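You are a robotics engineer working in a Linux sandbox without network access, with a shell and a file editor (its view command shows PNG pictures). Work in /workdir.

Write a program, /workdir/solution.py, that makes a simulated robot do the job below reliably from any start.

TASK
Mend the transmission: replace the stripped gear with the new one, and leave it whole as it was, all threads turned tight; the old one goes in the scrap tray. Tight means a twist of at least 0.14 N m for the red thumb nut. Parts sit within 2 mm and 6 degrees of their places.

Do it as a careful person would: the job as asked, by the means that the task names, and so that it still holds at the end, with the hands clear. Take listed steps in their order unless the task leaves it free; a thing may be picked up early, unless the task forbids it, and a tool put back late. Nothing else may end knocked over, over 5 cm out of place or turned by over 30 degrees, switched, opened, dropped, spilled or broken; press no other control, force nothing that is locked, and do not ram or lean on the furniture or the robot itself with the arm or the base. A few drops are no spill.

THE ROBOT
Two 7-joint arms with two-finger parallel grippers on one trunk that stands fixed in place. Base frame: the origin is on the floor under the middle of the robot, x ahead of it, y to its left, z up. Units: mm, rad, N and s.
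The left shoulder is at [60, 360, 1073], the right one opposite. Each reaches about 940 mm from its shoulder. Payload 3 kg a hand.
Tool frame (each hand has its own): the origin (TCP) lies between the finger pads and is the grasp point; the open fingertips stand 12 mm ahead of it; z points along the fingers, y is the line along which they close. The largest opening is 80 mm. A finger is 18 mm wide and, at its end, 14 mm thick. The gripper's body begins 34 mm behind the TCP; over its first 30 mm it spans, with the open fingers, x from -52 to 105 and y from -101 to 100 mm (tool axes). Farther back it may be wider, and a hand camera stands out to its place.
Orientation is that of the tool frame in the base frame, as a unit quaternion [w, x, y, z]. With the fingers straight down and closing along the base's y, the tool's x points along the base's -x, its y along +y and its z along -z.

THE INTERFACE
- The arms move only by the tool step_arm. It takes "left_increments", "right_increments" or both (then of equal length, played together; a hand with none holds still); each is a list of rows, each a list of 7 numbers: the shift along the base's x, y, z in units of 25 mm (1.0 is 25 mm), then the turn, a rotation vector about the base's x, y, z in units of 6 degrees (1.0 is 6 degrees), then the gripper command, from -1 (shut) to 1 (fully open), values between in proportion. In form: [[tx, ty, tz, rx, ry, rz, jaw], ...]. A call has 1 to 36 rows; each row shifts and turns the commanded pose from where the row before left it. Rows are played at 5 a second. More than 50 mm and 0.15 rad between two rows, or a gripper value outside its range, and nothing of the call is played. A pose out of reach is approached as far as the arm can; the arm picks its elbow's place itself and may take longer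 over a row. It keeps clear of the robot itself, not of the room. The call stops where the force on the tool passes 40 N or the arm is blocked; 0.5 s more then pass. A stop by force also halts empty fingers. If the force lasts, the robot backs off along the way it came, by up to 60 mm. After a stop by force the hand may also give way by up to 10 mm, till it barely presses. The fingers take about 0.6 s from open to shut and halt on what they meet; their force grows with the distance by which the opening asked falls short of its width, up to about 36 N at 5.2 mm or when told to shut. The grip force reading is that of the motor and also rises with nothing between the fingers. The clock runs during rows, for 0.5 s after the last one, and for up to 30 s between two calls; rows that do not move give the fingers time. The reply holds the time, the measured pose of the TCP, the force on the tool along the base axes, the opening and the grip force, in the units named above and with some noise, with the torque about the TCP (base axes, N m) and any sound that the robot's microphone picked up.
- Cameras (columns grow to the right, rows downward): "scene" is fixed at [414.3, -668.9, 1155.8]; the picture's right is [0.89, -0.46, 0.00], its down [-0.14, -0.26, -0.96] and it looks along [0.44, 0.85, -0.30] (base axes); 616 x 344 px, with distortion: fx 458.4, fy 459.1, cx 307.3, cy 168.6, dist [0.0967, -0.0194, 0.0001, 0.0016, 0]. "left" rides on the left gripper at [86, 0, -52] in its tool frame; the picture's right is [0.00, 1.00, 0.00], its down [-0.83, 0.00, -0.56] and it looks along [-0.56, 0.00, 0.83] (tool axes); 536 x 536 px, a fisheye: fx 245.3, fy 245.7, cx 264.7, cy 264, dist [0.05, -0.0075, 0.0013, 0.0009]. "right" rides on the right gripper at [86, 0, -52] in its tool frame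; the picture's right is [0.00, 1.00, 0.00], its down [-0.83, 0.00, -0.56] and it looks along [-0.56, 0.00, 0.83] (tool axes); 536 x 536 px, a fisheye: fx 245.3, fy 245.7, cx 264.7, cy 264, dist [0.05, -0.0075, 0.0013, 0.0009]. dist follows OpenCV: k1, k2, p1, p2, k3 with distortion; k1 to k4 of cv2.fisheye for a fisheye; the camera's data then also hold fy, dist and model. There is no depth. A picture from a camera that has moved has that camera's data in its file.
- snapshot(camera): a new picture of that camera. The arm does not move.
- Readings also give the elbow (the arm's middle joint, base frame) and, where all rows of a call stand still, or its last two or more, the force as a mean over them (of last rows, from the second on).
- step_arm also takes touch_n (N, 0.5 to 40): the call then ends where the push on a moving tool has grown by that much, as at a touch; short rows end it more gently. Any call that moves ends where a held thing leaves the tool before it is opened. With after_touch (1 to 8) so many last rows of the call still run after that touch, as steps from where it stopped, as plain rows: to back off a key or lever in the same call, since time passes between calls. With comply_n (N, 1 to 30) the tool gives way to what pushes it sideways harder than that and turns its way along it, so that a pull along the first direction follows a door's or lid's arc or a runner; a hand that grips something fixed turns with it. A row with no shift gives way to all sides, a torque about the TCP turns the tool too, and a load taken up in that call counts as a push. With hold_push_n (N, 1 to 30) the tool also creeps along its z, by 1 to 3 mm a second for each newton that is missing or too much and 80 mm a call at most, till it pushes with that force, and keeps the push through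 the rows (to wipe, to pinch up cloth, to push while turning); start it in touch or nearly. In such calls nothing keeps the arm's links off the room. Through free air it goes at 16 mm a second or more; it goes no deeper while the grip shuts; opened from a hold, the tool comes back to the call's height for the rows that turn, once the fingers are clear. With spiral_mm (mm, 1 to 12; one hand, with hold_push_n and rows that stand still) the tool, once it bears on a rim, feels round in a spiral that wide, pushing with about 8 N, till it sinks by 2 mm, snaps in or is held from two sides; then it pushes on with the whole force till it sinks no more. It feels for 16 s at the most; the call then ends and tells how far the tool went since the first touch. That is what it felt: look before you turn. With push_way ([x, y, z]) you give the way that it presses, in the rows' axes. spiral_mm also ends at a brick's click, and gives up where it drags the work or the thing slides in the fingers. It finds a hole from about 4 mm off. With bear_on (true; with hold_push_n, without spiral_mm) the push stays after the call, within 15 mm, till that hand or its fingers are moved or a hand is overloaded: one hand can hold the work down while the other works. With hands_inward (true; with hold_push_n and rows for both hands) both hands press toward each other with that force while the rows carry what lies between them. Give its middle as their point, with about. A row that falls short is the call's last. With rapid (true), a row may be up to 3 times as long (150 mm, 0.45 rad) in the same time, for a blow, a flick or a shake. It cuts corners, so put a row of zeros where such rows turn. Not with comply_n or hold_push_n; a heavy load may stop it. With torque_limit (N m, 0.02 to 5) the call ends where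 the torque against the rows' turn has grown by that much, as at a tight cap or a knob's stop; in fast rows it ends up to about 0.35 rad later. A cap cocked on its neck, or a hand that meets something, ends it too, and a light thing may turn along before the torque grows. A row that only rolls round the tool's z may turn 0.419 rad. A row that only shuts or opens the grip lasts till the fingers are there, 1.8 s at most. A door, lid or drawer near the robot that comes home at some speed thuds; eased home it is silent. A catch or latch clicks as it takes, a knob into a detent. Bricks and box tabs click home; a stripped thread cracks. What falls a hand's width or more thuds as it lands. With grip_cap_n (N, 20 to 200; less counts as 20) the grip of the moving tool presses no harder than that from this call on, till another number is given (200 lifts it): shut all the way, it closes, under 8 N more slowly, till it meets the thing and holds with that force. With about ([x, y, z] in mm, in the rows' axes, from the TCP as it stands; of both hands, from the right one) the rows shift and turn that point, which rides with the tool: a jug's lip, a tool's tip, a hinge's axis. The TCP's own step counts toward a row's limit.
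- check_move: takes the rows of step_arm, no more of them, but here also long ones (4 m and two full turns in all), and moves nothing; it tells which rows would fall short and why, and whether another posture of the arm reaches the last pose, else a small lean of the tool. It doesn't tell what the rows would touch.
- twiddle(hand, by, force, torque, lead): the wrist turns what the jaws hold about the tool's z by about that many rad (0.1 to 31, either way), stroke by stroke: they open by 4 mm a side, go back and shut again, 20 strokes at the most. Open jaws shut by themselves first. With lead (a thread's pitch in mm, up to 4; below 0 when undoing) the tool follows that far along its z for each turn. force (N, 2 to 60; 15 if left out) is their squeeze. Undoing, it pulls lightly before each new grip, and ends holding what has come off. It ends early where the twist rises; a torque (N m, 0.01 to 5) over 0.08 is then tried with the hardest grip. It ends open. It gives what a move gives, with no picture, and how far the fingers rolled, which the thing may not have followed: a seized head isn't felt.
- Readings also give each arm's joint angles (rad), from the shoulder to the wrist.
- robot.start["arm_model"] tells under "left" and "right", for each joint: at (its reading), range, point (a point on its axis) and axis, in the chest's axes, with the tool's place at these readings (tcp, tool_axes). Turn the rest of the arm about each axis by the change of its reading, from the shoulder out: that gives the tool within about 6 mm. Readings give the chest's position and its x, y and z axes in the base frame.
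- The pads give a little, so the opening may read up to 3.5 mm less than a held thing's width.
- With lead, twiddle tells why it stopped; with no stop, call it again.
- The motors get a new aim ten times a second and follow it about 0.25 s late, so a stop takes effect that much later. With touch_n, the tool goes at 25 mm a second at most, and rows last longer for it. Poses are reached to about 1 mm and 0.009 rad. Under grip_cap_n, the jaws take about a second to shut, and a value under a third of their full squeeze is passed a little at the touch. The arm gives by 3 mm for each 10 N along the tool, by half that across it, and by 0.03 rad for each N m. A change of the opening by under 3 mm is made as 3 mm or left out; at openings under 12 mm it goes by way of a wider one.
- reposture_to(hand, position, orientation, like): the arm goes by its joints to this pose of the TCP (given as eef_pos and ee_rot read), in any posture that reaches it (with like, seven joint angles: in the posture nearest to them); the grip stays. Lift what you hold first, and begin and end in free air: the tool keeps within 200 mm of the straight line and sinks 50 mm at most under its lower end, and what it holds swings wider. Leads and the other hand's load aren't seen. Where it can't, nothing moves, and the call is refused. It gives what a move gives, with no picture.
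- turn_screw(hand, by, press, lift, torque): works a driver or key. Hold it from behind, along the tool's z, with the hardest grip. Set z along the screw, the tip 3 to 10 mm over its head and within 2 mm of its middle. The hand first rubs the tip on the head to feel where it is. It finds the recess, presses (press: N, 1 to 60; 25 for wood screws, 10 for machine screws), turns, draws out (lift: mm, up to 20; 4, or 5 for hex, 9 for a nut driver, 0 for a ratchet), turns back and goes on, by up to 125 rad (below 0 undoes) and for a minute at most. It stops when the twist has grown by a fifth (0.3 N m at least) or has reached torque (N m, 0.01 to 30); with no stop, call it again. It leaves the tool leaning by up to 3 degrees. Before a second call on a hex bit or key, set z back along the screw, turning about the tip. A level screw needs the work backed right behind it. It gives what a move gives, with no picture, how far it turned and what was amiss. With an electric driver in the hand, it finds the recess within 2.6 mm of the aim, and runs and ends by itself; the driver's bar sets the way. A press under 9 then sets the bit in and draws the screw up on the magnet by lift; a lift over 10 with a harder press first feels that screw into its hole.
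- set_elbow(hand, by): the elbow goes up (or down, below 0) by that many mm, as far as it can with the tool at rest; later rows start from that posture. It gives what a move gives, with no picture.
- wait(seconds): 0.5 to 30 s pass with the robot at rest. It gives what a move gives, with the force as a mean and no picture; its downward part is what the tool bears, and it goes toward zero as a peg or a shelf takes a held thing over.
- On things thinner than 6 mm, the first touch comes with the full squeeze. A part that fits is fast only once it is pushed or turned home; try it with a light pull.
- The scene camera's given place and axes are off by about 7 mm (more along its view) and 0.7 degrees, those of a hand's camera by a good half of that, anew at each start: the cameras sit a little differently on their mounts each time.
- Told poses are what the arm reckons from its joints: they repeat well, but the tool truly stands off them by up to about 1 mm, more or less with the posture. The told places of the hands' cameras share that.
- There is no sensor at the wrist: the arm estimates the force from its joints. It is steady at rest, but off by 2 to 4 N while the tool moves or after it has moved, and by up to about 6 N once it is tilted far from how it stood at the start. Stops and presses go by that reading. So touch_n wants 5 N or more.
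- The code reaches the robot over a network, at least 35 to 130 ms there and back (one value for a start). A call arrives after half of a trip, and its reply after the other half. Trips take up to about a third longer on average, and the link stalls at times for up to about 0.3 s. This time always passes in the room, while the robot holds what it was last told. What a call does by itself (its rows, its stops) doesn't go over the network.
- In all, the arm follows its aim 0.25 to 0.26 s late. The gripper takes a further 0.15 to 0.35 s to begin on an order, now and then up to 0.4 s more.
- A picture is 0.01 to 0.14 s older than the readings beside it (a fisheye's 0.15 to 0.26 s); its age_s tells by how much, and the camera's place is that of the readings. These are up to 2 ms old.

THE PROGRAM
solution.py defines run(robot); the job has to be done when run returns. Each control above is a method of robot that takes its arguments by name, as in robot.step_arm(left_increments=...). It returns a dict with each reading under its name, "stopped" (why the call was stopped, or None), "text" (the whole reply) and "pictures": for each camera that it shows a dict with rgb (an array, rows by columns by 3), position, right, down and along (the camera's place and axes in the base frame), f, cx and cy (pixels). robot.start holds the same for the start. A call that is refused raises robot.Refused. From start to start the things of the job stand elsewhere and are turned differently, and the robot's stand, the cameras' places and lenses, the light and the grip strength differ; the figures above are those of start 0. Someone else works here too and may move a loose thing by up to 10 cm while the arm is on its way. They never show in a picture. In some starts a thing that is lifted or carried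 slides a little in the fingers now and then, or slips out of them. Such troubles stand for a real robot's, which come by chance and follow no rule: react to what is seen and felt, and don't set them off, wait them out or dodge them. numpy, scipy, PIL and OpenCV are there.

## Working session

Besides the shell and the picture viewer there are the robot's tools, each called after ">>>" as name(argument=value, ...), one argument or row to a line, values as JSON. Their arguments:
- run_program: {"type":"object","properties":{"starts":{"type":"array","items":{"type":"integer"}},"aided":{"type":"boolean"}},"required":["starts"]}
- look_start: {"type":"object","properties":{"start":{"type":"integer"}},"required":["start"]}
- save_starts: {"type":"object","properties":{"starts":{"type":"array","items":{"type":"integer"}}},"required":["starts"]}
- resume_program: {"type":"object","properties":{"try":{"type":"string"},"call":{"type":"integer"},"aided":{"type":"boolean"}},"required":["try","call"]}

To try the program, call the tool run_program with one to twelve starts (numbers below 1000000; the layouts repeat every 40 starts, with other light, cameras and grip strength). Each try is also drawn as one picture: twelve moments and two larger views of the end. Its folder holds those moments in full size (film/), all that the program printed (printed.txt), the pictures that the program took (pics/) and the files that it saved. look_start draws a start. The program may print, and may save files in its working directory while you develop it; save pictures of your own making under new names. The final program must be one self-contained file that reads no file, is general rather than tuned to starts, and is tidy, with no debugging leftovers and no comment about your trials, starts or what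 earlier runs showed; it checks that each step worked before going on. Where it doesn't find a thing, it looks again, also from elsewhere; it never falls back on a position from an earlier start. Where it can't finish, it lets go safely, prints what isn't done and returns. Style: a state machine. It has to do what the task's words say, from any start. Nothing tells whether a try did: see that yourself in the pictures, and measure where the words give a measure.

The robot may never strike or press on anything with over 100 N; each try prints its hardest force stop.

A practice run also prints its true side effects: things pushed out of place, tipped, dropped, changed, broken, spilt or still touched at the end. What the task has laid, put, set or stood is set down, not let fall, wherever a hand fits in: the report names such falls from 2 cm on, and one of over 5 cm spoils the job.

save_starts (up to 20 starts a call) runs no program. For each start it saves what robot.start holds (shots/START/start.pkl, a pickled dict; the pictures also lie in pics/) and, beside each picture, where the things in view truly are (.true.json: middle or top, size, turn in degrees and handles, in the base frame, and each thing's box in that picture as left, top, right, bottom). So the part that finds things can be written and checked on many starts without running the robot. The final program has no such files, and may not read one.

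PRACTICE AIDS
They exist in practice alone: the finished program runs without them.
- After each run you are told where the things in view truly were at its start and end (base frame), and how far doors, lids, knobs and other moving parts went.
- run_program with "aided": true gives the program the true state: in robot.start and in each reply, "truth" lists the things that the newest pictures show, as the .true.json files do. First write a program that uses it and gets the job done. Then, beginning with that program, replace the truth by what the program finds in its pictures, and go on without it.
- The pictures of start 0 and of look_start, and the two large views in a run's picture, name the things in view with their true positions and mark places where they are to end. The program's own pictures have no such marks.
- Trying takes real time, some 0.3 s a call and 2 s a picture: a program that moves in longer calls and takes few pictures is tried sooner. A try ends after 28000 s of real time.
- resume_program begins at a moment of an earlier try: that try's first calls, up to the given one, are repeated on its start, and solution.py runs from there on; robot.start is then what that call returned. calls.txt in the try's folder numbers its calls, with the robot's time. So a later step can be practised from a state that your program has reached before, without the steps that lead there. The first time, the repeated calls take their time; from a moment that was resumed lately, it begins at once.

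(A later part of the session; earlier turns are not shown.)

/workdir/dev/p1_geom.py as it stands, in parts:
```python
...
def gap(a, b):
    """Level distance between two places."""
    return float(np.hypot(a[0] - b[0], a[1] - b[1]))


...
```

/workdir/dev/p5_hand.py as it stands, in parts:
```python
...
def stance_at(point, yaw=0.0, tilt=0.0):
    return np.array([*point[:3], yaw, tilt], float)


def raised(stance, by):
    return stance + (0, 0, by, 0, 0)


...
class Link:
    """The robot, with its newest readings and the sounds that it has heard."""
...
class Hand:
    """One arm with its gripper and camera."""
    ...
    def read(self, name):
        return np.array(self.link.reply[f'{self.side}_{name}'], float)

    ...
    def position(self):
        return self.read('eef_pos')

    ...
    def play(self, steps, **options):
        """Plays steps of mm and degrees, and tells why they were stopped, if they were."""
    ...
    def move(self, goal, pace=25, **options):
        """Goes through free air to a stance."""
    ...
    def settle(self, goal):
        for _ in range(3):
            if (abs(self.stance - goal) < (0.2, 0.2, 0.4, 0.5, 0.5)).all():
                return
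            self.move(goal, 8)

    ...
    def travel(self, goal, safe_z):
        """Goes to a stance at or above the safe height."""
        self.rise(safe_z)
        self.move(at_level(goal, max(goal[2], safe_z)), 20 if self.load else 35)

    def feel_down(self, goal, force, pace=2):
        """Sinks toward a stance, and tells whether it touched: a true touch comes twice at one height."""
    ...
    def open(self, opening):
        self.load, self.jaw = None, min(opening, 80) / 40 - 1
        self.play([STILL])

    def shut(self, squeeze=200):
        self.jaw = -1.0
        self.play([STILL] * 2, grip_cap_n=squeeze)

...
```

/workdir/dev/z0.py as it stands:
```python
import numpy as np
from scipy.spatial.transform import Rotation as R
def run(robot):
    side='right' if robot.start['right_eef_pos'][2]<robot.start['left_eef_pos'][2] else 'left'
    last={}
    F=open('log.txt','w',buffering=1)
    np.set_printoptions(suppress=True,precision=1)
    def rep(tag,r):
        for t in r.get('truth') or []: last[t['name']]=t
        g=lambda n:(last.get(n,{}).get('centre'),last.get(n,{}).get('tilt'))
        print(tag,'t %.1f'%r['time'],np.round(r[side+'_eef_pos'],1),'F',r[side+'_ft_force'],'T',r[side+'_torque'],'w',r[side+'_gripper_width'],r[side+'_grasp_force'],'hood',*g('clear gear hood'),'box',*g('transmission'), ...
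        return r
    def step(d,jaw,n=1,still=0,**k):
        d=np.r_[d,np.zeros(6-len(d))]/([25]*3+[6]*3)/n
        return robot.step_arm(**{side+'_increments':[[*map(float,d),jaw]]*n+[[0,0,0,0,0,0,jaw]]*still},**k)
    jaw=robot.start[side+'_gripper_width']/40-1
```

```bash
cd /workdir; cat runs/039*/log.txt
```

```text
start t 76.8 [733.8 -49.8 846.3] F [-1.7, -2.1, 0.1] T [-0.13, -0.13, 0.03] w 33.9 22.5 hood [735.0, -59.0, 829.0] 0 box [735.0, -48.0, 797.0] 0 pop 
up t 78.2 [733.7 -49.4 849.8] F [-2.2, -1.2, -8.6] T [0.03, -0.15, -0.03] w 33.9 23.0 hood [735.0, -58.0, 832.0] 0 box [735.0, -47.0, 800.0] 0 snap 
down t 80.3 [734.4 -50.3 846.4] F [0.4, -2.7, -0.8] T [0.09, -0.1, 0.12] w 33.9 22.4 hood [735.0, -59.0, 828.0] 0 box [735.0, -48.0, 797.0] 0  
rx+ t 81.7 [734.3 -50.2 846.5] F [-1.6, -4.1, -0.2] T [-0.23, -0.1, 0.08] w 33.9 22.1 hood [735.0, -59.0, 828.0] 0 box [735.0, -48.0, 797.0] 0  
rx+ t 82.9 [734.2 -50.2 846.7] F [-1.2, -4.8, -0.2] T [-0.32, -0.1, 0.02] w 33.9 21.9 hood [735.0, -59.0, 828.0] 0 box [735.0, -48.0, 797.0] 0  
rx+ t 84.1 [734.2 -50.2 846.9] F [-0.1, -5.0, -0.4] T [-0.43, -0.1, 0.09] w 34.0 22.6 hood [735.0, -59.0, 828.0] 0 box [735.0, -47.0, 797.0] 0  
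rx+ t 85.3 [734.  -50.1 846.8] F [-1.6, -4.6, -0.9] T [-0.58, -0.22, 0.08] w 34.2 23.1 hood [735.0, -59.0, 828.0] 0 box [735.0, -47.0, 797.0] 0  
 back t 87.1 [734.  -49.8 846.7] F [-1.0, -4.0, -1.8] T [0.45, 0.08, 0.16] w 33.9 22.4 hood [735.0, -59.0, 828.0] 0 box [735.0, -47.0, 797.0] 0  
rx- t 88.3 [733.9 -49.7 846.5] F [-1.2, -4.8, -0.1] T [0.63, -0.02, 0.1] w 33.9 22.1 hood [735.0, -59.0, 828.0] 0 box [735.0, -47.0, 797.0] 0  
rx- t 89.5 [733.8 -49.  847. ] F [-1.0, -2.2, 0.4] T [0.74, -0.09, 0.02] w 33.9 21.9 hood [735.0, -58.0, 829.0] 1 box [735.0, -47.0, 798.0] 0  
rx- t 90.8 [733.9 -49.7 846.6] F [-0.7, -1.0, 1.5] T [0.59, -0.07, 0.06] w 34.0 22.7 hood [735.0, -59.0, 828.0] 0 box [735.0, -47.0, 797.0] 0  
rx- t 92.0 [733.9 -49.6 846.3] F [-1.1, 0.9, -0.4] T [0.45, -0.17, -0.02] w 34.4 22.7 hood [735.0, -59.0, 828.0] 0 box [735.0, -47.0, 797.0] 0  
 back t 93.8 [733.8 -49.9 846.4] F [-0.6, 0.8, -1.8] T [-0.11, -0.17, 0.15] w 34.0 22.5 hood [735.0, -59.0, 828.0] 0 box [735.0, -47.0, 797.0] 0  
ry+ t 95.0 [733.9 -50.  846.4] F [-3.1, 1.1, -0.9] T [-0.3, -0.29, 0.05] w 33.9 22.2 hood [735.0, -59.0, 828.0] 0 box [735.0, -47.0, 797.0] 0  
ry+ t 96.2 [733.9 -49.9 846.4] F [-0.4, -0.5, -1.2] T [-0.1, -0.4, 0.0] w 33.9 22.1 hood [735.0, -59.0, 828.0] 0 box [735.0, -47.0, 797.0] 0  
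ry+ t 97.5 [734.  -49.9 846.4] F [-3.1, -0.7, 0.1] T [0.01, -0.39, 0.01] w 33.9 22.0 hood [735.0, -59.0, 828.0] 0 box [735.0, -47.0, 797.0] 0  
ry+ t 98.7 [734.  -49.9 846.4] F [0.5, -1.4, -0.3] T [-0.09, -0.27, 0.02] w 33.9 22.2 hood [735.0, -59.0, 828.0] 0 box [735.0, -47.0, 797.0] 0  
 back t 100.5 [733.7 -49.9 846.4] F [-0.1, -1.1, 0.1] T [0.12, -0.07, 0.01] w 33.9 22.2 hood [735.0, -59.0, 828.0] 0 box [735.0, -47.0, 797.0] 0  
ry- t 101.7 [733.5 -49.9 846.4] F [0.3, -1.3, -0.5] T [0.21, -0.03, -0.04] w 33.9 21.6 hood [735.0, -59.0, 828.0] 0 box [735.0, -47.0, 797.0] 0  
ry- t 102.9 [733.6 -49.9 846.3] F [-1.2, -1.9, -2.0] T [0.2, 0.06, 0.05] w 33.9 22.1 hood [735.0, -59.0, 828.0] 0 box [735.0, -47.0, 797.0] 0  
ry- t 104.2 [733.5 -49.9 846.3] F [-1.5, -1.5, -1.6] T [0.12, -0.15, 0.03] w 33.9 21.8 hood [735.0, -59.0, 828.0] 0 box [735.0, -47.0, 797.0] 0  
ry- t 105.4 [733.4 -49.9 846.3] F [-1.5, -0.4, -1.3] T [0.03, -0.12, 0.02] w 33.9 22.1 hood [735.0, -59.0, 828.0] 0 box [735.0, -47.0, 797.0] 0  
 back t 107.2 [733.7 -49.9 846.4] F [-4.2, -1.1, -0.8] T [0.04, -0.29, 0.02] w 33.9 22.3 hood [735.0, -59.0, 828.0] 0 box [735.0, -47.0, 797.0] 0  
rz t 108.4 [733.7 -50.  846.4] F [-3.1, 0.2, -0.7] T [-0.09, -0.21, -0.22] w 33.9 21.9 hood [735.0, -59.0, 828.0] 0 box [735.0, -47.0, 797.0] 0  
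rz t 109.6 [733.7 -50.1 846.4] F [-1.5, -1.0, -0.9] T [0.14, -0.18, -0.17] w 33.9 22.3 hood [735.0, -59.0, 828.0] 0 box [735.0, -47.0, 797.0] 0  
rz t 110.8 [733.8 -50.2 846.4] F [-2.0, -0.6, -1.7] T [0.08, -0.3, -0.19] w 33.9 22.3 hood [735.0, -59.0, 828.0] 0 box [735.0, -47.0, 797.0] 0  
rz t 112.0 [733.8 -50.2 846.4] F [-2.3, -1.1, 0.0] T [0.16, -0.09, -0.25] w 33.9 22.0 hood [735.0, -59.0, 828.0] 0 box [735.0, -47.0, 797.0] 0  
 back t 113.8 [733.7 -49.8 846.3] F [-3.2, -1.8, 0.0] T [0.12, -0.25, 0.33] w 33.9 22.4 hood [735.0, -59.0, 828.0] 0 box [735.0, -47.0, 797.0] 0  
x t 115.1 [734.  -49.7 846.4] F [-6.7, -3.8, 1.5] T [0.18, -0.24, 0.19] w 33.9 22.5 hood [735.0, -59.0, 828.0] 0 box [735.0, -47.0, 797.0] 0  
x t 116.3 [734.  -49.7 846.4] F [-6.6, -3.6, 1.4] T [0.17, -0.23, 0.17] w 33.9 22.4 hood [735.0, -59.0, 828.0] 0 box [735.0, -47.0, 797.0] 0  
x t 117.5 [734.7 -49.7 846.9] F [-7.5, -2.8, 2.3] T [0.06, -0.15, 0.16] w 33.9 21.9 hood [736.0, -59.0, 829.0] 1 box [735.0, -47.0, 798.0] 0  
x t 118.7 [736.7 -49.7 847.5] F [-8.1, -3.4, 2.9] T [0.21, -0.21, 0.14] w 33.9 22.4 hood [737.0, -58.0, 829.0] 2 box [736.0, -47.0, 798.0] 2  
 back t 120.5 [734.2 -49.5 846.5] F [-2.0, -1.4, 0.5] T [0.1, -0.28, 0.1] w 33.9 22.1 hood [735.0, -58.0, 828.0] 0 box [735.0, -47.0, 797.0] 0  
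y t 121.8 [734.2 -49.4 846.6] F [-1.9, -4.2, 0.6] T [0.11, -0.26, 0.14] w 33.9 21.9 hood [735.0, -58.0, 828.0] 0 box [735.0, -47.0, 797.0] 0  
y t 123.0 [734.2 -49.4 846.5] F [-1.8, -4.0, 0.6] T [0.08, -0.26, 0.14] w 33.9 22.5 hood [735.0, -58.0, 828.0] 0 box [735.0, -47.0, 797.0] 0  
y t 124.2 [734.1 -49.3 846.6] F [-1.3, -6.0, 0.9] T [0.05, -0.17, 0.12] w 33.9 22.5 hood [735.0, -58.0, 828.0] 0 box [735.0, -47.0, 797.0] 0  
y t 125.4 [734.  -48.1 846.5] F [-1.9, -5.4, -1.0] T [0.03, -0.27, 0.07] w 33.9 21.9 hood [735.0, -57.0, 828.0] 0 box [735.0, -46.0, 797.0] 0  
 back t 127.2 [733.8 -48.2 846.5] F [0.7, 1.2, -2.0] T [0.0, -0.29, 0.04] w 33.9 21.9 hood [735.0, -57.0, 828.0] 0 box [735.0, -46.0, 797.0] 0  
y- t 128.5 [733.6 -48.2 846.5] F [0.4, 3.4, -2.2] T [0.0, -0.28, 0.09] w 33.9 22.5 hood [735.0, -57.0, 828.0] 0 box [735.0, -46.0, 797.0] 0  
y- t 129.7 [733.2 -49.  846.5] F [0.4, 4.1, -1.5] T [-0.01, -0.14, 0.0] w 33.9 22.5 hood [734.0, -58.0, 828.0] 0 box [734.0, -46.0, 797.0] 0  
y- t 130.9 [732.8 -50.1 846.6] F [-1.2, 4.2, -1.3] T [0.07, -0.19, -0.04] w 33.9 21.9 hood [734.0, -59.0, 828.0] 0 box [734.0, -47.0, 797.0] 0  
y- t 132.1 [732.8 -51.  846.6] F [-2.8, 3.5, 0.2] T [0.04, -0.32, 0.01] w 33.9 22.8 hood [734.0, -60.0, 828.0] 0 box [733.0, -48.0, 797.0] 0  
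 back t 133.9 [733.2 -50.9 846.7] F [-7.6, -4.8, 1.8] T [0.08, -0.22, 0.11] w 33.9 21.9 hood [734.0, -60.0, 828.0] 0 box [734.0, -48.0, 797.0] 0  
```

```bash
cd /workdir; cat dev/z0.py > solution.py; cat >> solution.py <<'P'
    rep('start',robot.start)
    rep('up',step([0,0,7],-1,2,2))
    rep('down',step([0,0,-7],-1,5,2))
    rep('press',step([0,0,0],-1,8,hold_push_n=26))
    for i in range(10):
        r=rep('up',step([0,0,2.5],-1,1,2))
        if r[side+'_eef_pos'][2]>850: break
    rep('down',step([0,0,-4],-1,3,2))
    rep('shut hard',step([0,0,0],-1,4,grip_cap_n=200))
    for i in range(4):
        r=rep('up',step([0,0,2],-1,1,2))
    rep('rapid',step([0,0,20],-1,1,2,rapid=True))
    rep('down',step([0,0,-20],-1,5,2))
    rep('rapid',step([0,0,60],-1,1,2,rapid=True))
    rep('down',step([0,0,-60],-1,8,2))
P
```

```text
(no output)
```

>>> resume_program(
  try="033_start19",
  call=41,
  aided=true,
)

```text
start 19: the program ran to its end; ended at 109 s after 22 calls; force stops 0; side effects: spur hood is still touched; picture: runs/040_start19/film.png
truly, at the start (base frame, mm): new gear middle [750.0, -230.0, 759.0], turned -90.0 degrees; pressure plate middle [735.0, -50.0, 828.0], turned -90.0 degrees; red thumb nut middle [735.0, -50.0, 841.0], turned -90.0 degrees; clear gear hood middle [735.0, -60.0, 828.0], turned -90.0 degrees; stripped gear middle [735.0, -50.0, 818.0], turned -90.0 degrees; spur scrap top [750.0, 145.0, 752.0], turned -90.0 degrees; scrap tray middle [750.0, 145.0, 760.0], turned -90.0 degrees; transmission middle [735.0, -48.0, 797.0], turned -90.0 degrees
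truly, at the end (base frame, mm): new gear middle [750.0, -230.0, 759.0], turned -90.0 degrees; pressure plate middle [735.0, -49.0, 838.0], turned -90.0 degrees; red thumb nut middle [735.0, -49.0, 851.0], turned -90.0 degrees; clear gear hood middle [735.0, -59.0, 839.0], turned -90.0 degrees; stripped gear middle [735.0, -49.0, 829.0], turned -90.0 degrees; spur scrap top [750.0, 145.0, 752.0], turned -90.0 degrees; transmission middle [735.0, -48.0, 808.0], turned -90.0 degrees; repair board middle [740.0, -50.0, 753.0], turned -90.0 degrees; scrap tray middle [750.0, 145.0, 760.0], turned -90.0 degrees; transmission leaflet middle [1029.0, -30.0, 873.0], turned -90.0 degrees
```

```bash
cd /workdir; cat runs/040*/log.txt
```

```text
start t 76.8 [733.8 -49.8 846.3] F [-1.7, -2.1, 0.1] T [-0.13, -0.13, 0.03] w 33.9 22.5 hood [735.0, -59.0, 829.0] 0 box [735.0, -48.0, 797.0] 0 pop 
up t 78.2 [733.7 -49.4 849.8] F [-2.2, -1.2, -8.6] T [0.03, -0.15, -0.03] w 33.9 23.0 hood [735.0, -58.0, 832.0] 0 box [735.0, -47.0, 800.0] 0 snap 
down t 80.3 [734.4 -50.3 846.4] F [0.4, -2.7, -0.8] T [0.09, -0.1, 0.12] w 33.9 22.4 hood [735.0, -59.0, 828.0] 0 box [735.0, -48.0, 797.0] 0  
press t 82.7 [734.7 -50.2 846.4] F [-12.3, -9.0, 24.9] T [0.0, -0.09, 0.1] w 33.9 22.2 hood [735.0, -59.0, 828.0] 0 box [735.0, -48.0, 797.0] 0  
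up t 83.9 [734.7 -50.1 846.4] F [-10.3, -8.5, 22.0] T [0.18, -0.16, 0.03] w 33.9 21.5 hood [735.0, -59.0, 828.0] 0 box [735.0, -48.0, 797.0] 0  
up t 85.1 [734.8 -50.  846.4] F [-9.2, -8.1, 18.8] T [0.19, -0.17, 0.01] w 33.9 22.1 hood [736.0, -59.0, 828.0] 0 box [736.0, -47.0, 797.0] 0  
up t 86.3 [734.9 -50.  846.4] F [-6.9, -7.0, 13.9] T [0.23, -0.24, 0.01] w 33.9 22.2 hood [736.0, -59.0, 828.0] 0 box [736.0, -47.0, 797.0] 0  
up t 87.5 [734.9 -50.  846.4] F [-5.3, -6.2, 10.4] T [0.25, -0.25, 0.0] w 33.9 22.0 hood [736.0, -59.0, 828.0] 0 box [736.0, -47.0, 797.0] 0  
up t 88.7 [734.9 -49.9 846.4] F [-2.9, -5.0, 5.3] T [0.3, -0.3, -0.01] w 33.9 22.3 hood [736.0, -59.0, 828.0] 0 box [736.0, -47.0, 797.0] 0  
up t 90.0 [734.9 -49.9 846.4] F [-0.8, -4.1, 2.1] T [0.29, -0.28, -0.01] w 33.9 21.8 hood [736.0, -59.0, 828.0] 0 box [736.0, -47.0, 797.0] 0  
up t 91.2 [734.5 -49.9 846.4] F [1.0, -3.2, -2.9] T [0.28, -0.22, -0.07] w 33.9 22.2 hood [735.0, -59.0, 828.0] 0 box [735.0, -47.0, 797.0] 0  
up t 92.4 [733.5 -49.7 847.6] F [-1.2, -1.5, -7.3] T [0.16, -0.09, 0.01] w 33.9 22.3 hood [734.0, -59.0, 830.0] 0 box [734.0, -47.0, 799.0] 0  
up t 93.6 [733.6 -50.  850.2] F [-1.6, -1.8, -9.2] T [0.21, -0.21, -0.09] w 33.9 22.1 hood [734.0, -59.0, 832.0] 0 box [734.0, -47.0, 801.0] 0  
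down t 95.3 [733.6 -50.  846.4] F [-3.6, -0.3, -8.7] T [-0.06, -0.35, 0.03] w 33.9 22.2 hood [734.0, -59.0, 829.0] 0 box [734.0, -48.0, 798.0] 0  
shut hard t 96.7 [734.4 -49.3 847. ] F [-3.0, 0.0, -9.3] T [-0.15, -0.31, 0.01] w 33.8 36.4 hood [735.0, -58.0, 829.0] 0 box [735.0, -47.0, 798.0] 0  
up t 97.9 [734.  -49.3 848.2] F [-3.1, -0.7, -8.7] T [-0.07, -0.37, 0.13] w 33.8 36.2 hood [735.0, -58.0, 830.0] 0 box [735.0, -47.0, 799.0] 0  
up t 99.1 [734.  -49.6 850.6] F [-2.6, 0.1, -8.6] T [-0.05, -0.29, -0.01] w 33.8 36.2 hood [735.0, -58.0, 833.0] 0 box [735.0, -47.0, 802.0] 0  
up t 100.3 [734.2 -49.8 852.6] F [-2.8, -0.1, -8.6] T [-0.02, -0.27, -0.04] w 33.8 36.3 hood [735.0, -59.0, 835.0] 0 box [735.0, -47.0, 803.0] 0  
up t 101.6 [733.9 -49.8 854.4] F [-2.3, -2.2, -9.5] T [0.2, -0.23, -0.11] w 33.8 36.1 hood [735.0, -59.0, 836.0] 0 box [735.0, -47.0, 805.0] 0  
rapid t 102.8 [733.5 -49.9 876.6] F [-1.4, -0.4, -10.6] T [0.02, -0.07, 0.04] w 33.8 36.0 hood [734.0, -59.0, 859.0] 0 box [734.0, -47.0, 828.0] 0  
down t 104.8 [733.7 -49.7 856.7] F [-1.5, -1.3, -7.0] T [0.09, -0.12, 0.1] w 33.8 36.5 hood [735.0, -59.0, 839.0] 0 box [734.0, -47.0, 808.0] 0  
rapid t 106.2 [733.7 -50.4 916.8] F [-1.9, -0.1, -7.9] T [0.02, -0.17, 0.12] w 33.8 36.4 hood [735.0, -59.0, 899.0] 0 box [735.0, -48.0, 868.0] 0  
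down t 108.8 [733.9 -49.9 856.8] F [-1.6, -1.8, -8.5] T [0.12, -0.2, 0.04] w 33.8 36.5 hood [735.0, -59.0, 839.0] 0 box [735.0, -47.0, 808.0] 0  
```

```bash
cd /workdir; cat dev/z0.py > solution.py; cat >> solution.py <<'P'
    rep('wait',robot.wait(seconds=1))
    rep('shut',step([0,0,0],-1,2,grip_cap_n=25))
    for k in range(3):
        z0=None
        for i in range(24):
            r=rep('up',step([0,0,1.0],-1,1,2))
            if z0 is None: z0=r[side+'_eef_pos'][2]
            if r[side+'_eef_pos'][2]>z0+3: break
        rep('down',step([0,0,-5],-1,3,2))
        rep('press',step([0,0,0],-1,6,hold_push_n=[10,16,24][k]))
P
```

```text
(no output)
```

>>> resume_program(
  try="033_start19",
  call=40,
  aided=true,
)

```text
start 19: the program ran to its end; ended at 122 s after 35 calls; force stops 0; side effects: spur hood is still touched; picture: runs/041_start19/film.png
truly, at the start (base frame, mm): new gear middle [750.0, -230.0, 759.0], turned -90.0 degrees; pressure plate middle [735.0, -50.0, 828.0], turned -90.0 degrees; red thumb nut middle [735.0, -50.0, 841.0], turned -90.0 degrees; clear gear hood middle [735.0, -60.0, 828.0], turned -90.0 degrees; stripped gear middle [735.0, -50.0, 818.0], turned -90.0 degrees; spur scrap top [750.0, 145.0, 752.0], turned -90.0 degrees; scrap tray middle [750.0, 145.0, 760.0], turned -90.0 degrees; transmission middle [735.0, -48.0, 797.0], turned -90.0 degrees
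truly, at the end (base frame, mm): new gear middle [750.0, -230.0, 759.0], turned -90.0 degrees; pressure plate middle [735.0, -50.0, 828.0], turned -90.0 degrees; red thumb nut middle [735.0, -50.0, 841.0], turned -90.0 degrees; clear gear hood middle [735.0, -59.0, 828.0], turned -90.0 degrees; stripped gear middle [735.0, -50.0, 818.0], turned -90.0 degrees; spur scrap top [750.0, 145.0, 752.0], turned -90.0 degrees; transmission middle [735.0, -48.0, 797.0], turned -90.0 degrees; repair board middle [740.0, -50.0, 753.0], turned -90.0 degrees; scrap tray middle [750.0, 145.0, 760.0], turned -90.0 degrees; transmission leaflet middle [1029.0, -30.0, 873.0], turned -90.0 degrees
```

```bash
cd /workdir; cat runs/041*/log.txt
```

```text
wait t 76.2 [733.7 -50.  846.8] F [-3.0, -0.6, -0.2] T [0.13, -0.22, -0.01] w 54.0 0.1 hood [735.0, -60.0, 828.0] 0 box [735.0, -48.0, 797.0] 0  
shut t 78.5 [733.6 -50.2 846. ] F [-5.4, -3.3, 1.0] T [0.03, -0.2, 0.0] w 34.0 22.1 hood [735.0, -59.0, 828.0] 0 box [735.0, -48.0, 797.0] 0  
up t 79.7 [733.7 -50.2 846. ] F [-4.7, -2.9, 0.4] T [0.03, -0.2, 0.01] w 34.0 22.0 hood [735.0, -59.0, 828.0] 0 box [735.0, -48.0, 797.0] 0  
up t 80.9 [733.6 -49.8 847.7] F [-3.0, -3.2, -1.2] T [0.11, -0.2, -0.04] w 34.0 21.9 hood [735.0, -59.0, 830.0] 0 box [735.0, -48.0, 797.0] 0 pop 
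up t 82.1 [733.6 -50.2 849.1] F [-2.7, -1.8, -0.5] T [0.04, -0.14, 0.01] w 34.0 21.9 hood [735.0, -59.0, 832.0] 0 box [735.0, -48.0, 797.0] 0  
down t 83.7 [734.  -50.1 846.9] F [-4.2, -1.6, 4.7] T [0.02, -0.14, 0.14] w 34.0 21.8 hood [735.0, -59.0, 829.0] 0 box [735.0, -48.0, 797.0] 0  
press t 85.5 [734.3 -50.  846.8] F [-6.4, -2.7, 9.7] T [-0.02, -0.13, 0.12] w 34.0 22.1 hood [736.0, -59.0, 829.0] 0 box [735.0, -48.0, 797.0] 0  
up t 86.7 [734.2 -50.1 846.9] F [-3.8, -2.4, 7.7] T [-0.06, -0.12, 0.04] w 34.0 22.2 hood [736.0, -59.0, 829.0] 0 box [735.0, -48.0, 797.0] 0  
up t 88.0 [734.1 -50.  846.9] F [-3.6, -2.3, 7.6] T [-0.06, -0.12, 0.04] w 34.0 22.2 hood [736.0, -59.0, 829.0] 0 box [735.0, -48.0, 797.0] 0  
up t 89.2 [734.3 -50.  846.9] F [-5.0, -1.9, 6.7] T [-0.03, -0.13, 0.03] w 34.0 21.3 hood [736.0, -59.0, 829.0] 0 box [735.0, -48.0, 797.0] 0  
up t 90.4 [734.1 -50.  846.9] F [-2.8, -2.0, 4.7] T [-0.04, -0.18, 0.02] w 34.0 22.0 hood [736.0, -59.0, 829.0] 0 box [735.0, -48.0, 797.0] 0  
up t 91.6 [734.2 -50.  846.9] F [-4.0, -1.4, 3.4] T [-0.01, -0.14, 0.03] w 34.0 22.0 hood [736.0, -59.0, 829.0] 0 box [735.0, -48.0, 797.0] 0  
up t 92.8 [733.8 -49.9 847. ] F [-1.2, -1.8, 2.1] T [0.07, -0.22, -0.01] w 34.0 21.5 hood [735.0, -59.0, 829.0] 0 box [735.0, -48.0, 797.0] 0  
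up t 94.1 [733.7 -49.9 847.1] F [-1.6, -1.0, 0.1] T [0.06, -0.19, 0.03] w 34.0 22.3 hood [735.0, -59.0, 830.0] 0 box [735.0, -48.0, 797.0] 0  
up t 95.3 [733.7 -50.  848. ] F [-1.9, -0.3, -1.9] T [-0.01, -0.25, -0.01] w 34.0 21.9 hood [735.0, -59.0, 830.0] 0 box [735.0, -48.0, 797.0] 0  
up t 96.5 [733.7 -50.  849. ] F [-1.7, -0.3, -1.9] T [0.03, -0.31, -0.06] w 34.0 21.6 hood [735.0, -59.0, 831.0] 0 box [735.0, -48.0, 797.0] 0  
up t 97.7 [733.7 -50.  849.9] F [-2.3, -1.1, -1.6] T [0.12, -0.29, -0.11] w 34.0 21.5 hood [735.0, -59.0, 832.0] 0 box [735.0, -48.0, 797.0] 0  
up t 98.9 [733.7 -50.1 851.8] F [-2.1, 0.0, -2.0] T [-0.04, -0.17, -0.08] w 34.0 22.1 hood [735.0, -59.0, 834.0] 0 box [735.0, -48.0, 797.0] 0  
down t 100.5 [733.7 -49.9 846.9] F [-1.3, -2.0, 2.3] T [0.16, -0.15, 0.09] w 34.0 22.0 hood [735.0, -59.0, 830.0] 0 box [735.0, -48.0, 797.0] 0  
press t 102.4 [734.2 -49.7 846.6] F [-4.8, -5.3, 15.7] T [0.09, -0.01, 0.07] w 34.0 21.7 hood [736.0, -59.0, 829.0] 0 box [735.0, -48.0, 797.0] 0  
up t 103.6 [734.2 -50.  846.5] F [-4.5, -4.2, 13.6] T [-0.02, -0.08, 0.09] w 34.0 21.8 hood [736.0, -59.0, 829.0] 0 box [735.0, -48.0, 797.0] 0  
up t 104.8 [734.2 -50.  846.5] F [-4.4, -4.3, 12.4] T [0.01, -0.1, 0.09] w 34.0 22.0 hood [736.0, -59.0, 829.0] 0 box [735.0, -48.0, 797.0] 0  
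up t 106.0 [734.2 -50.  846.5] F [-3.6, -3.8, 10.6] T [0.03, -0.14, 0.09] w 34.0 22.1 hood [736.0, -59.0, 829.0] 0 box [735.0, -48.0, 797.0] 0  
up t 107.2 [734.2 -50.  846.5] F [-3.4, -3.8, 10.4] T [0.03, -0.15, 0.09] w 34.0 21.6 hood [736.0, -59.0, 829.0] 0 box [735.0, -48.0, 797.0] 0  
up t 108.4 [734.1 -50.  846.6] F [-2.8, -3.4, 8.8] T [0.05, -0.16, 0.09] w 34.0 22.1 hood [736.0, -59.0, 829.0] 0 box [735.0, -48.0, 797.0] 0  
up t 109.7 [734.1 -50.  846.6] F [-2.2, -3.1, 7.2] T [0.05, -0.17, 0.09] w 34.0 22.2 hood [736.0, -59.0, 829.0] 0 box [735.0, -48.0, 797.0] 0  
up t 110.9 [734.  -49.9 846.6] F [-1.2, -2.5, 5.4] T [0.08, -0.2, 0.11] w 34.0 21.6 hood [736.0, -59.0, 829.0] 0 box [735.0, -48.0, 797.0] 0  
up t 112.1 [733.9 -49.9 846.7] F [-0.9, -2.2, 3.9] T [0.07, -0.19, 0.08] w 34.0 22.0 hood [736.0, -59.0, 829.0] 0 box [735.0, -48.0, 797.0] 0  
up t 113.3 [734.  -50.  846.7] F [-1.5, -1.6, 2.5] T [0.09, -0.16, 0.12] w 34.0 21.6 hood [736.0, -59.0, 829.0] 0 box [735.0, -48.0, 797.0] 0  
up t 114.5 [733.8 -50.1 846.9] F [-0.7, -2.0, -0.1] T [0.06, -0.13, 0.04] w 34.0 21.9 hood [735.0, -59.0, 830.0] 0 box [735.0, -48.0, 797.0] 0  
up t 115.8 [733.8 -49.9 847.9] F [-0.7, -2.1, -1.5] T [0.18, -0.03, 0.03] w 34.0 21.7 hood [735.0, -59.0, 831.0] 0 box [735.0, -48.0, 797.0] 0  
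up t 117.0 [733.9 -50.1 848.8] F [-0.3, -1.2, -1.0] T [0.2, 0.0, -0.07] w 34.0 21.9 hood [735.0, -59.0, 831.0] 0 box [735.0, -48.0, 797.0] 0  
up t 118.2 [733.7 -50.2 849.8] F [-1.0, -1.8, -0.7] T [0.18, -0.02, -0.01] w 34.0 22.1 hood [735.0, -59.0, 832.0] 0 box [735.0, -48.0, 797.0] 0  
down t 119.8 [734.1 -50.2 847. ] F [-0.9, -2.1, 1.9] T [0.19, -0.19, 0.11] w 34.0 22.0 hood [735.0, -59.0, 829.0] 0 box [735.0, -48.0, 797.0] 0  
press t 121.6 [734.6 -50.1 844. ] F [-9.2, -7.0, 21.3] T [-0.03, -0.24, 0.02] w 34.0 21.7 hood [735.0, -59.0, 828.0] 0 box [735.0, -48.0, 797.0] 0 snap 
```

```bash
cd /workdir; tail -2 runs/041*/calls.txt; cat dev/z0.py > solution.py; cat >> solution.py <<'P'
    z0=None
    for i in range(24):
        r=rep('up',step([0,0,1.5],-1,1,2))
        if z0 is None: z0=r[side+'_eef_pos'][2]
        if r[side+'_eef_pos'][2]>z0+4: break
P
```

```text
74 119.8 s step_arm
75 121.6 s step_arm
```

>>> resume_program(
  try="041_start19",
  call=75,
  aided=true,
)

```text
start 19: the program ran to its end; ended at 139 s after 14 calls; force stops 0; side effects: spur hood is still touched; picture: runs/042_start19/film.png
truly, at the start (base frame, mm): new gear middle [750.0, -230.0, 759.0], turned -90.0 degrees; pressure plate middle [735.0, -50.0, 828.0], turned -90.0 degrees; red thumb nut middle [735.0, -50.0, 841.0], turned -90.0 degrees; clear gear hood middle [735.0, -60.0, 828.0], turned -90.0 degrees; stripped gear middle [735.0, -50.0, 818.0], turned -90.0 degrees; spur scrap top [750.0, 145.0, 752.0], turned -90.0 degrees; scrap tray middle [750.0, 145.0, 760.0], turned -90.0 degrees; transmission middle [735.0, -48.0, 797.0], turned -90.0 degrees
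truly, at the end (base frame, mm): new gear middle [750.0, -230.0, 759.0], turned -90.0 degrees; pressure plate middle [735.0, -50.0, 833.0], turned -90.0 degrees; red thumb nut middle [735.0, -50.0, 846.0], turned -90.0 degrees; clear gear hood middle [735.0, -59.0, 833.0], turned -90.0 degrees; stripped gear middle [735.0, -50.0, 823.0], turned -90.0 degrees; spur scrap top [750.0, 145.0, 752.0], turned -90.0 degrees; transmission middle [735.0, -48.0, 802.0], turned -90.0 degrees; repair board middle [740.0, -50.0, 753.0], turned -90.0 degrees; scrap tray middle [750.0, 145.0, 760.0], turned -90.0 degrees; transmission leaflet middle [1029.0, -30.0, 873.0], turned -90.0 degrees
```

```bash
cd /workdir; cat runs/042*/log.txt
```

```text
up t 122.8 [734.2 -50.  844.2] F [-7.3, -6.2, 18.6] T [0.01, -0.16, 0.02] w 34.0 22.8 hood [735.0, -59.0, 828.0] 0 box [735.0, -48.0, 797.0] 0  
up t 124.0 [734.3 -50.  844.1] F [-6.9, -6.0, 17.0] T [0.05, -0.19, 0.02] w 34.0 21.9 hood [736.0, -59.0, 828.0] 0 box [736.0, -47.0, 797.0] 0  
up t 125.3 [734.3 -49.9 844.1] F [-6.0, -5.5, 15.2] T [0.05, -0.18, 0.02] w 34.0 21.9 hood [736.0, -59.0, 828.0] 0 box [736.0, -47.0, 797.0] 0  
up t 126.5 [734.3 -49.9 844.1] F [-4.3, -4.7, 11.9] T [0.06, -0.2, 0.02] w 34.0 21.9 hood [736.0, -59.0, 828.0] 0 box [736.0, -47.0, 797.0] 0  
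up t 127.7 [734.3 -49.9 844.1] F [-3.4, -4.2, 10.2] T [0.06, -0.2, 0.01] w 34.0 21.9 hood [736.0, -59.0, 828.0] 0 box [736.0, -47.0, 797.0] 0  
up t 128.9 [734.3 -49.9 844.1] F [-1.8, -3.4, 6.7] T [0.08, -0.22, 0.03] w 34.0 21.6 hood [736.0, -59.0, 828.0] 0 box [736.0, -47.0, 797.0] 0  
up t 130.1 [734.3 -49.9 844.1] F [-0.8, -3.0, 5.0] T [0.07, -0.2, 0.02] w 34.0 21.8 hood [736.0, -59.0, 828.0] 0 box [736.0, -47.0, 797.0] 0  
up t 131.4 [734.3 -49.9 844.1] F [1.7, -2.7, 2.0] T [0.1, -0.23, 0.01] w 34.0 22.0 hood [736.0, -59.0, 828.0] 0 box [736.0, -47.0, 797.0] 0  
up t 132.6 [734.2 -49.9 844.1] F [2.7, -2.0, 0.4] T [0.09, -0.23, 0.02] w 34.0 22.2 hood [736.0, -59.0, 828.0] 0 box [736.0, -47.0, 797.0] 0  
up t 133.8 [733.7 -49.9 844.1] F [2.6, -1.5, -3.4] T [0.1, -0.15, 0.01] w 34.0 21.7 hood [735.0, -59.0, 828.0] 0 box [735.0, -47.0, 797.0] 0  
up t 135.0 [733.9 -50.2 844.3] F [-1.2, -0.8, -7.9] T [0.06, -0.13, -0.07] w 34.0 22.0 hood [735.0, -59.0, 828.0] 0 box [735.0, -48.0, 797.0] 0  
up t 136.2 [733.8 -49.9 846.5] F [-1.0, -1.0, -9.5] T [0.12, -0.16, 0.02] w 34.0 22.1 hood [735.0, -59.0, 831.0] 0 box [735.0, -48.0, 799.0] 0  
up t 137.4 [733.8 -50.2 848. ] F [-1.1, -1.2, -9.7] T [0.09, -0.02, 0.03] w 34.0 21.6 hood [735.0, -59.0, 832.0] 0 box [735.0, -48.0, 801.0] 0  
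up t 138.7 [733.8 -50.2 849.2] F [0.3, -1.0, -10.1] T [-0.01, -0.07, 0.04] w 34.0 21.8 hood [735.0, -59.0, 833.0] 0 box [735.0, -48.0, 802.0] 0  
```

```bash
cd /workdir; cat > dev/hoodexp.py <<'P'

def run(robot):
    link=Link(robot); T={t['name']:t for t in robot.start['truth']}
    rng=np.random.default_rng(int(abs(robot.start['right_eef_pos'][0]*1000+robot.start['left_eef_pos'][1]*77+np.asarray(robot.start['pictures']['scene']['rgb']).sum())))
    n=T.get('red thumb nut') or T['pressure plate']; c=np.array(n['centre'],float)
    hands=[Hand(link,s) for s in('right','left')]
    hand=min(hands,key=lambda h:gap(h.shoulder,c)-h.inward)
    other=[h for h in hands if h is not hand][0]; other.travel(other.rest,other.rest[2]-100)
    off=rng.uniform(-1,1,2)*ERR
    g=stance_at([c[0]+off[0],c[1]+off[1],748+99-LOW])
    hand.open(54); hand.travel(g,900); hand.move(raised(g,20),10); hand.settle(raised(g,20)); hand.feel_down(g,8,pace=4); hand.settle(g)
    out=[]
    def note(tag):
        for t in link.reply.get('truth') or []: T[t['name']]=t
        out.append('%s[%s] z%.1f h%d b%d F%.1f w%.0f'%(tag,link.sounds,hand.position[2],T['clear gear hood']['centre'][2]-828,T['transmission']['centre'][2]-797,hand.read('ft_force')[2],hand.opening)); link.sounds=''
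    note('at')
    if ROWS:
        hand.jaw=-1.0; hand.play([(0,0,STEP,0,0,0)]*ROWS,grip_cap_n=25)
    else: hand.shut(25)
    note('shut')
    hand.move(raised(hand.stance,10),5); note('lift')
    print('RES',hand.side,np.round(off,1),*out)
P
cat > dev/mkhood.sh <<'P'
cd /workdir; cat dev/p1_geom.py dev/p2_shapes.py dev/p3_view.py dev/p5_hand.py dev/hoodexp.py > solution.py; echo "ERR,LOW,ROWS,STEP=$1" >> solution.py
P
bash dev/mkhood.sh 1.5,0,0,0
```

```text
(no output)
```

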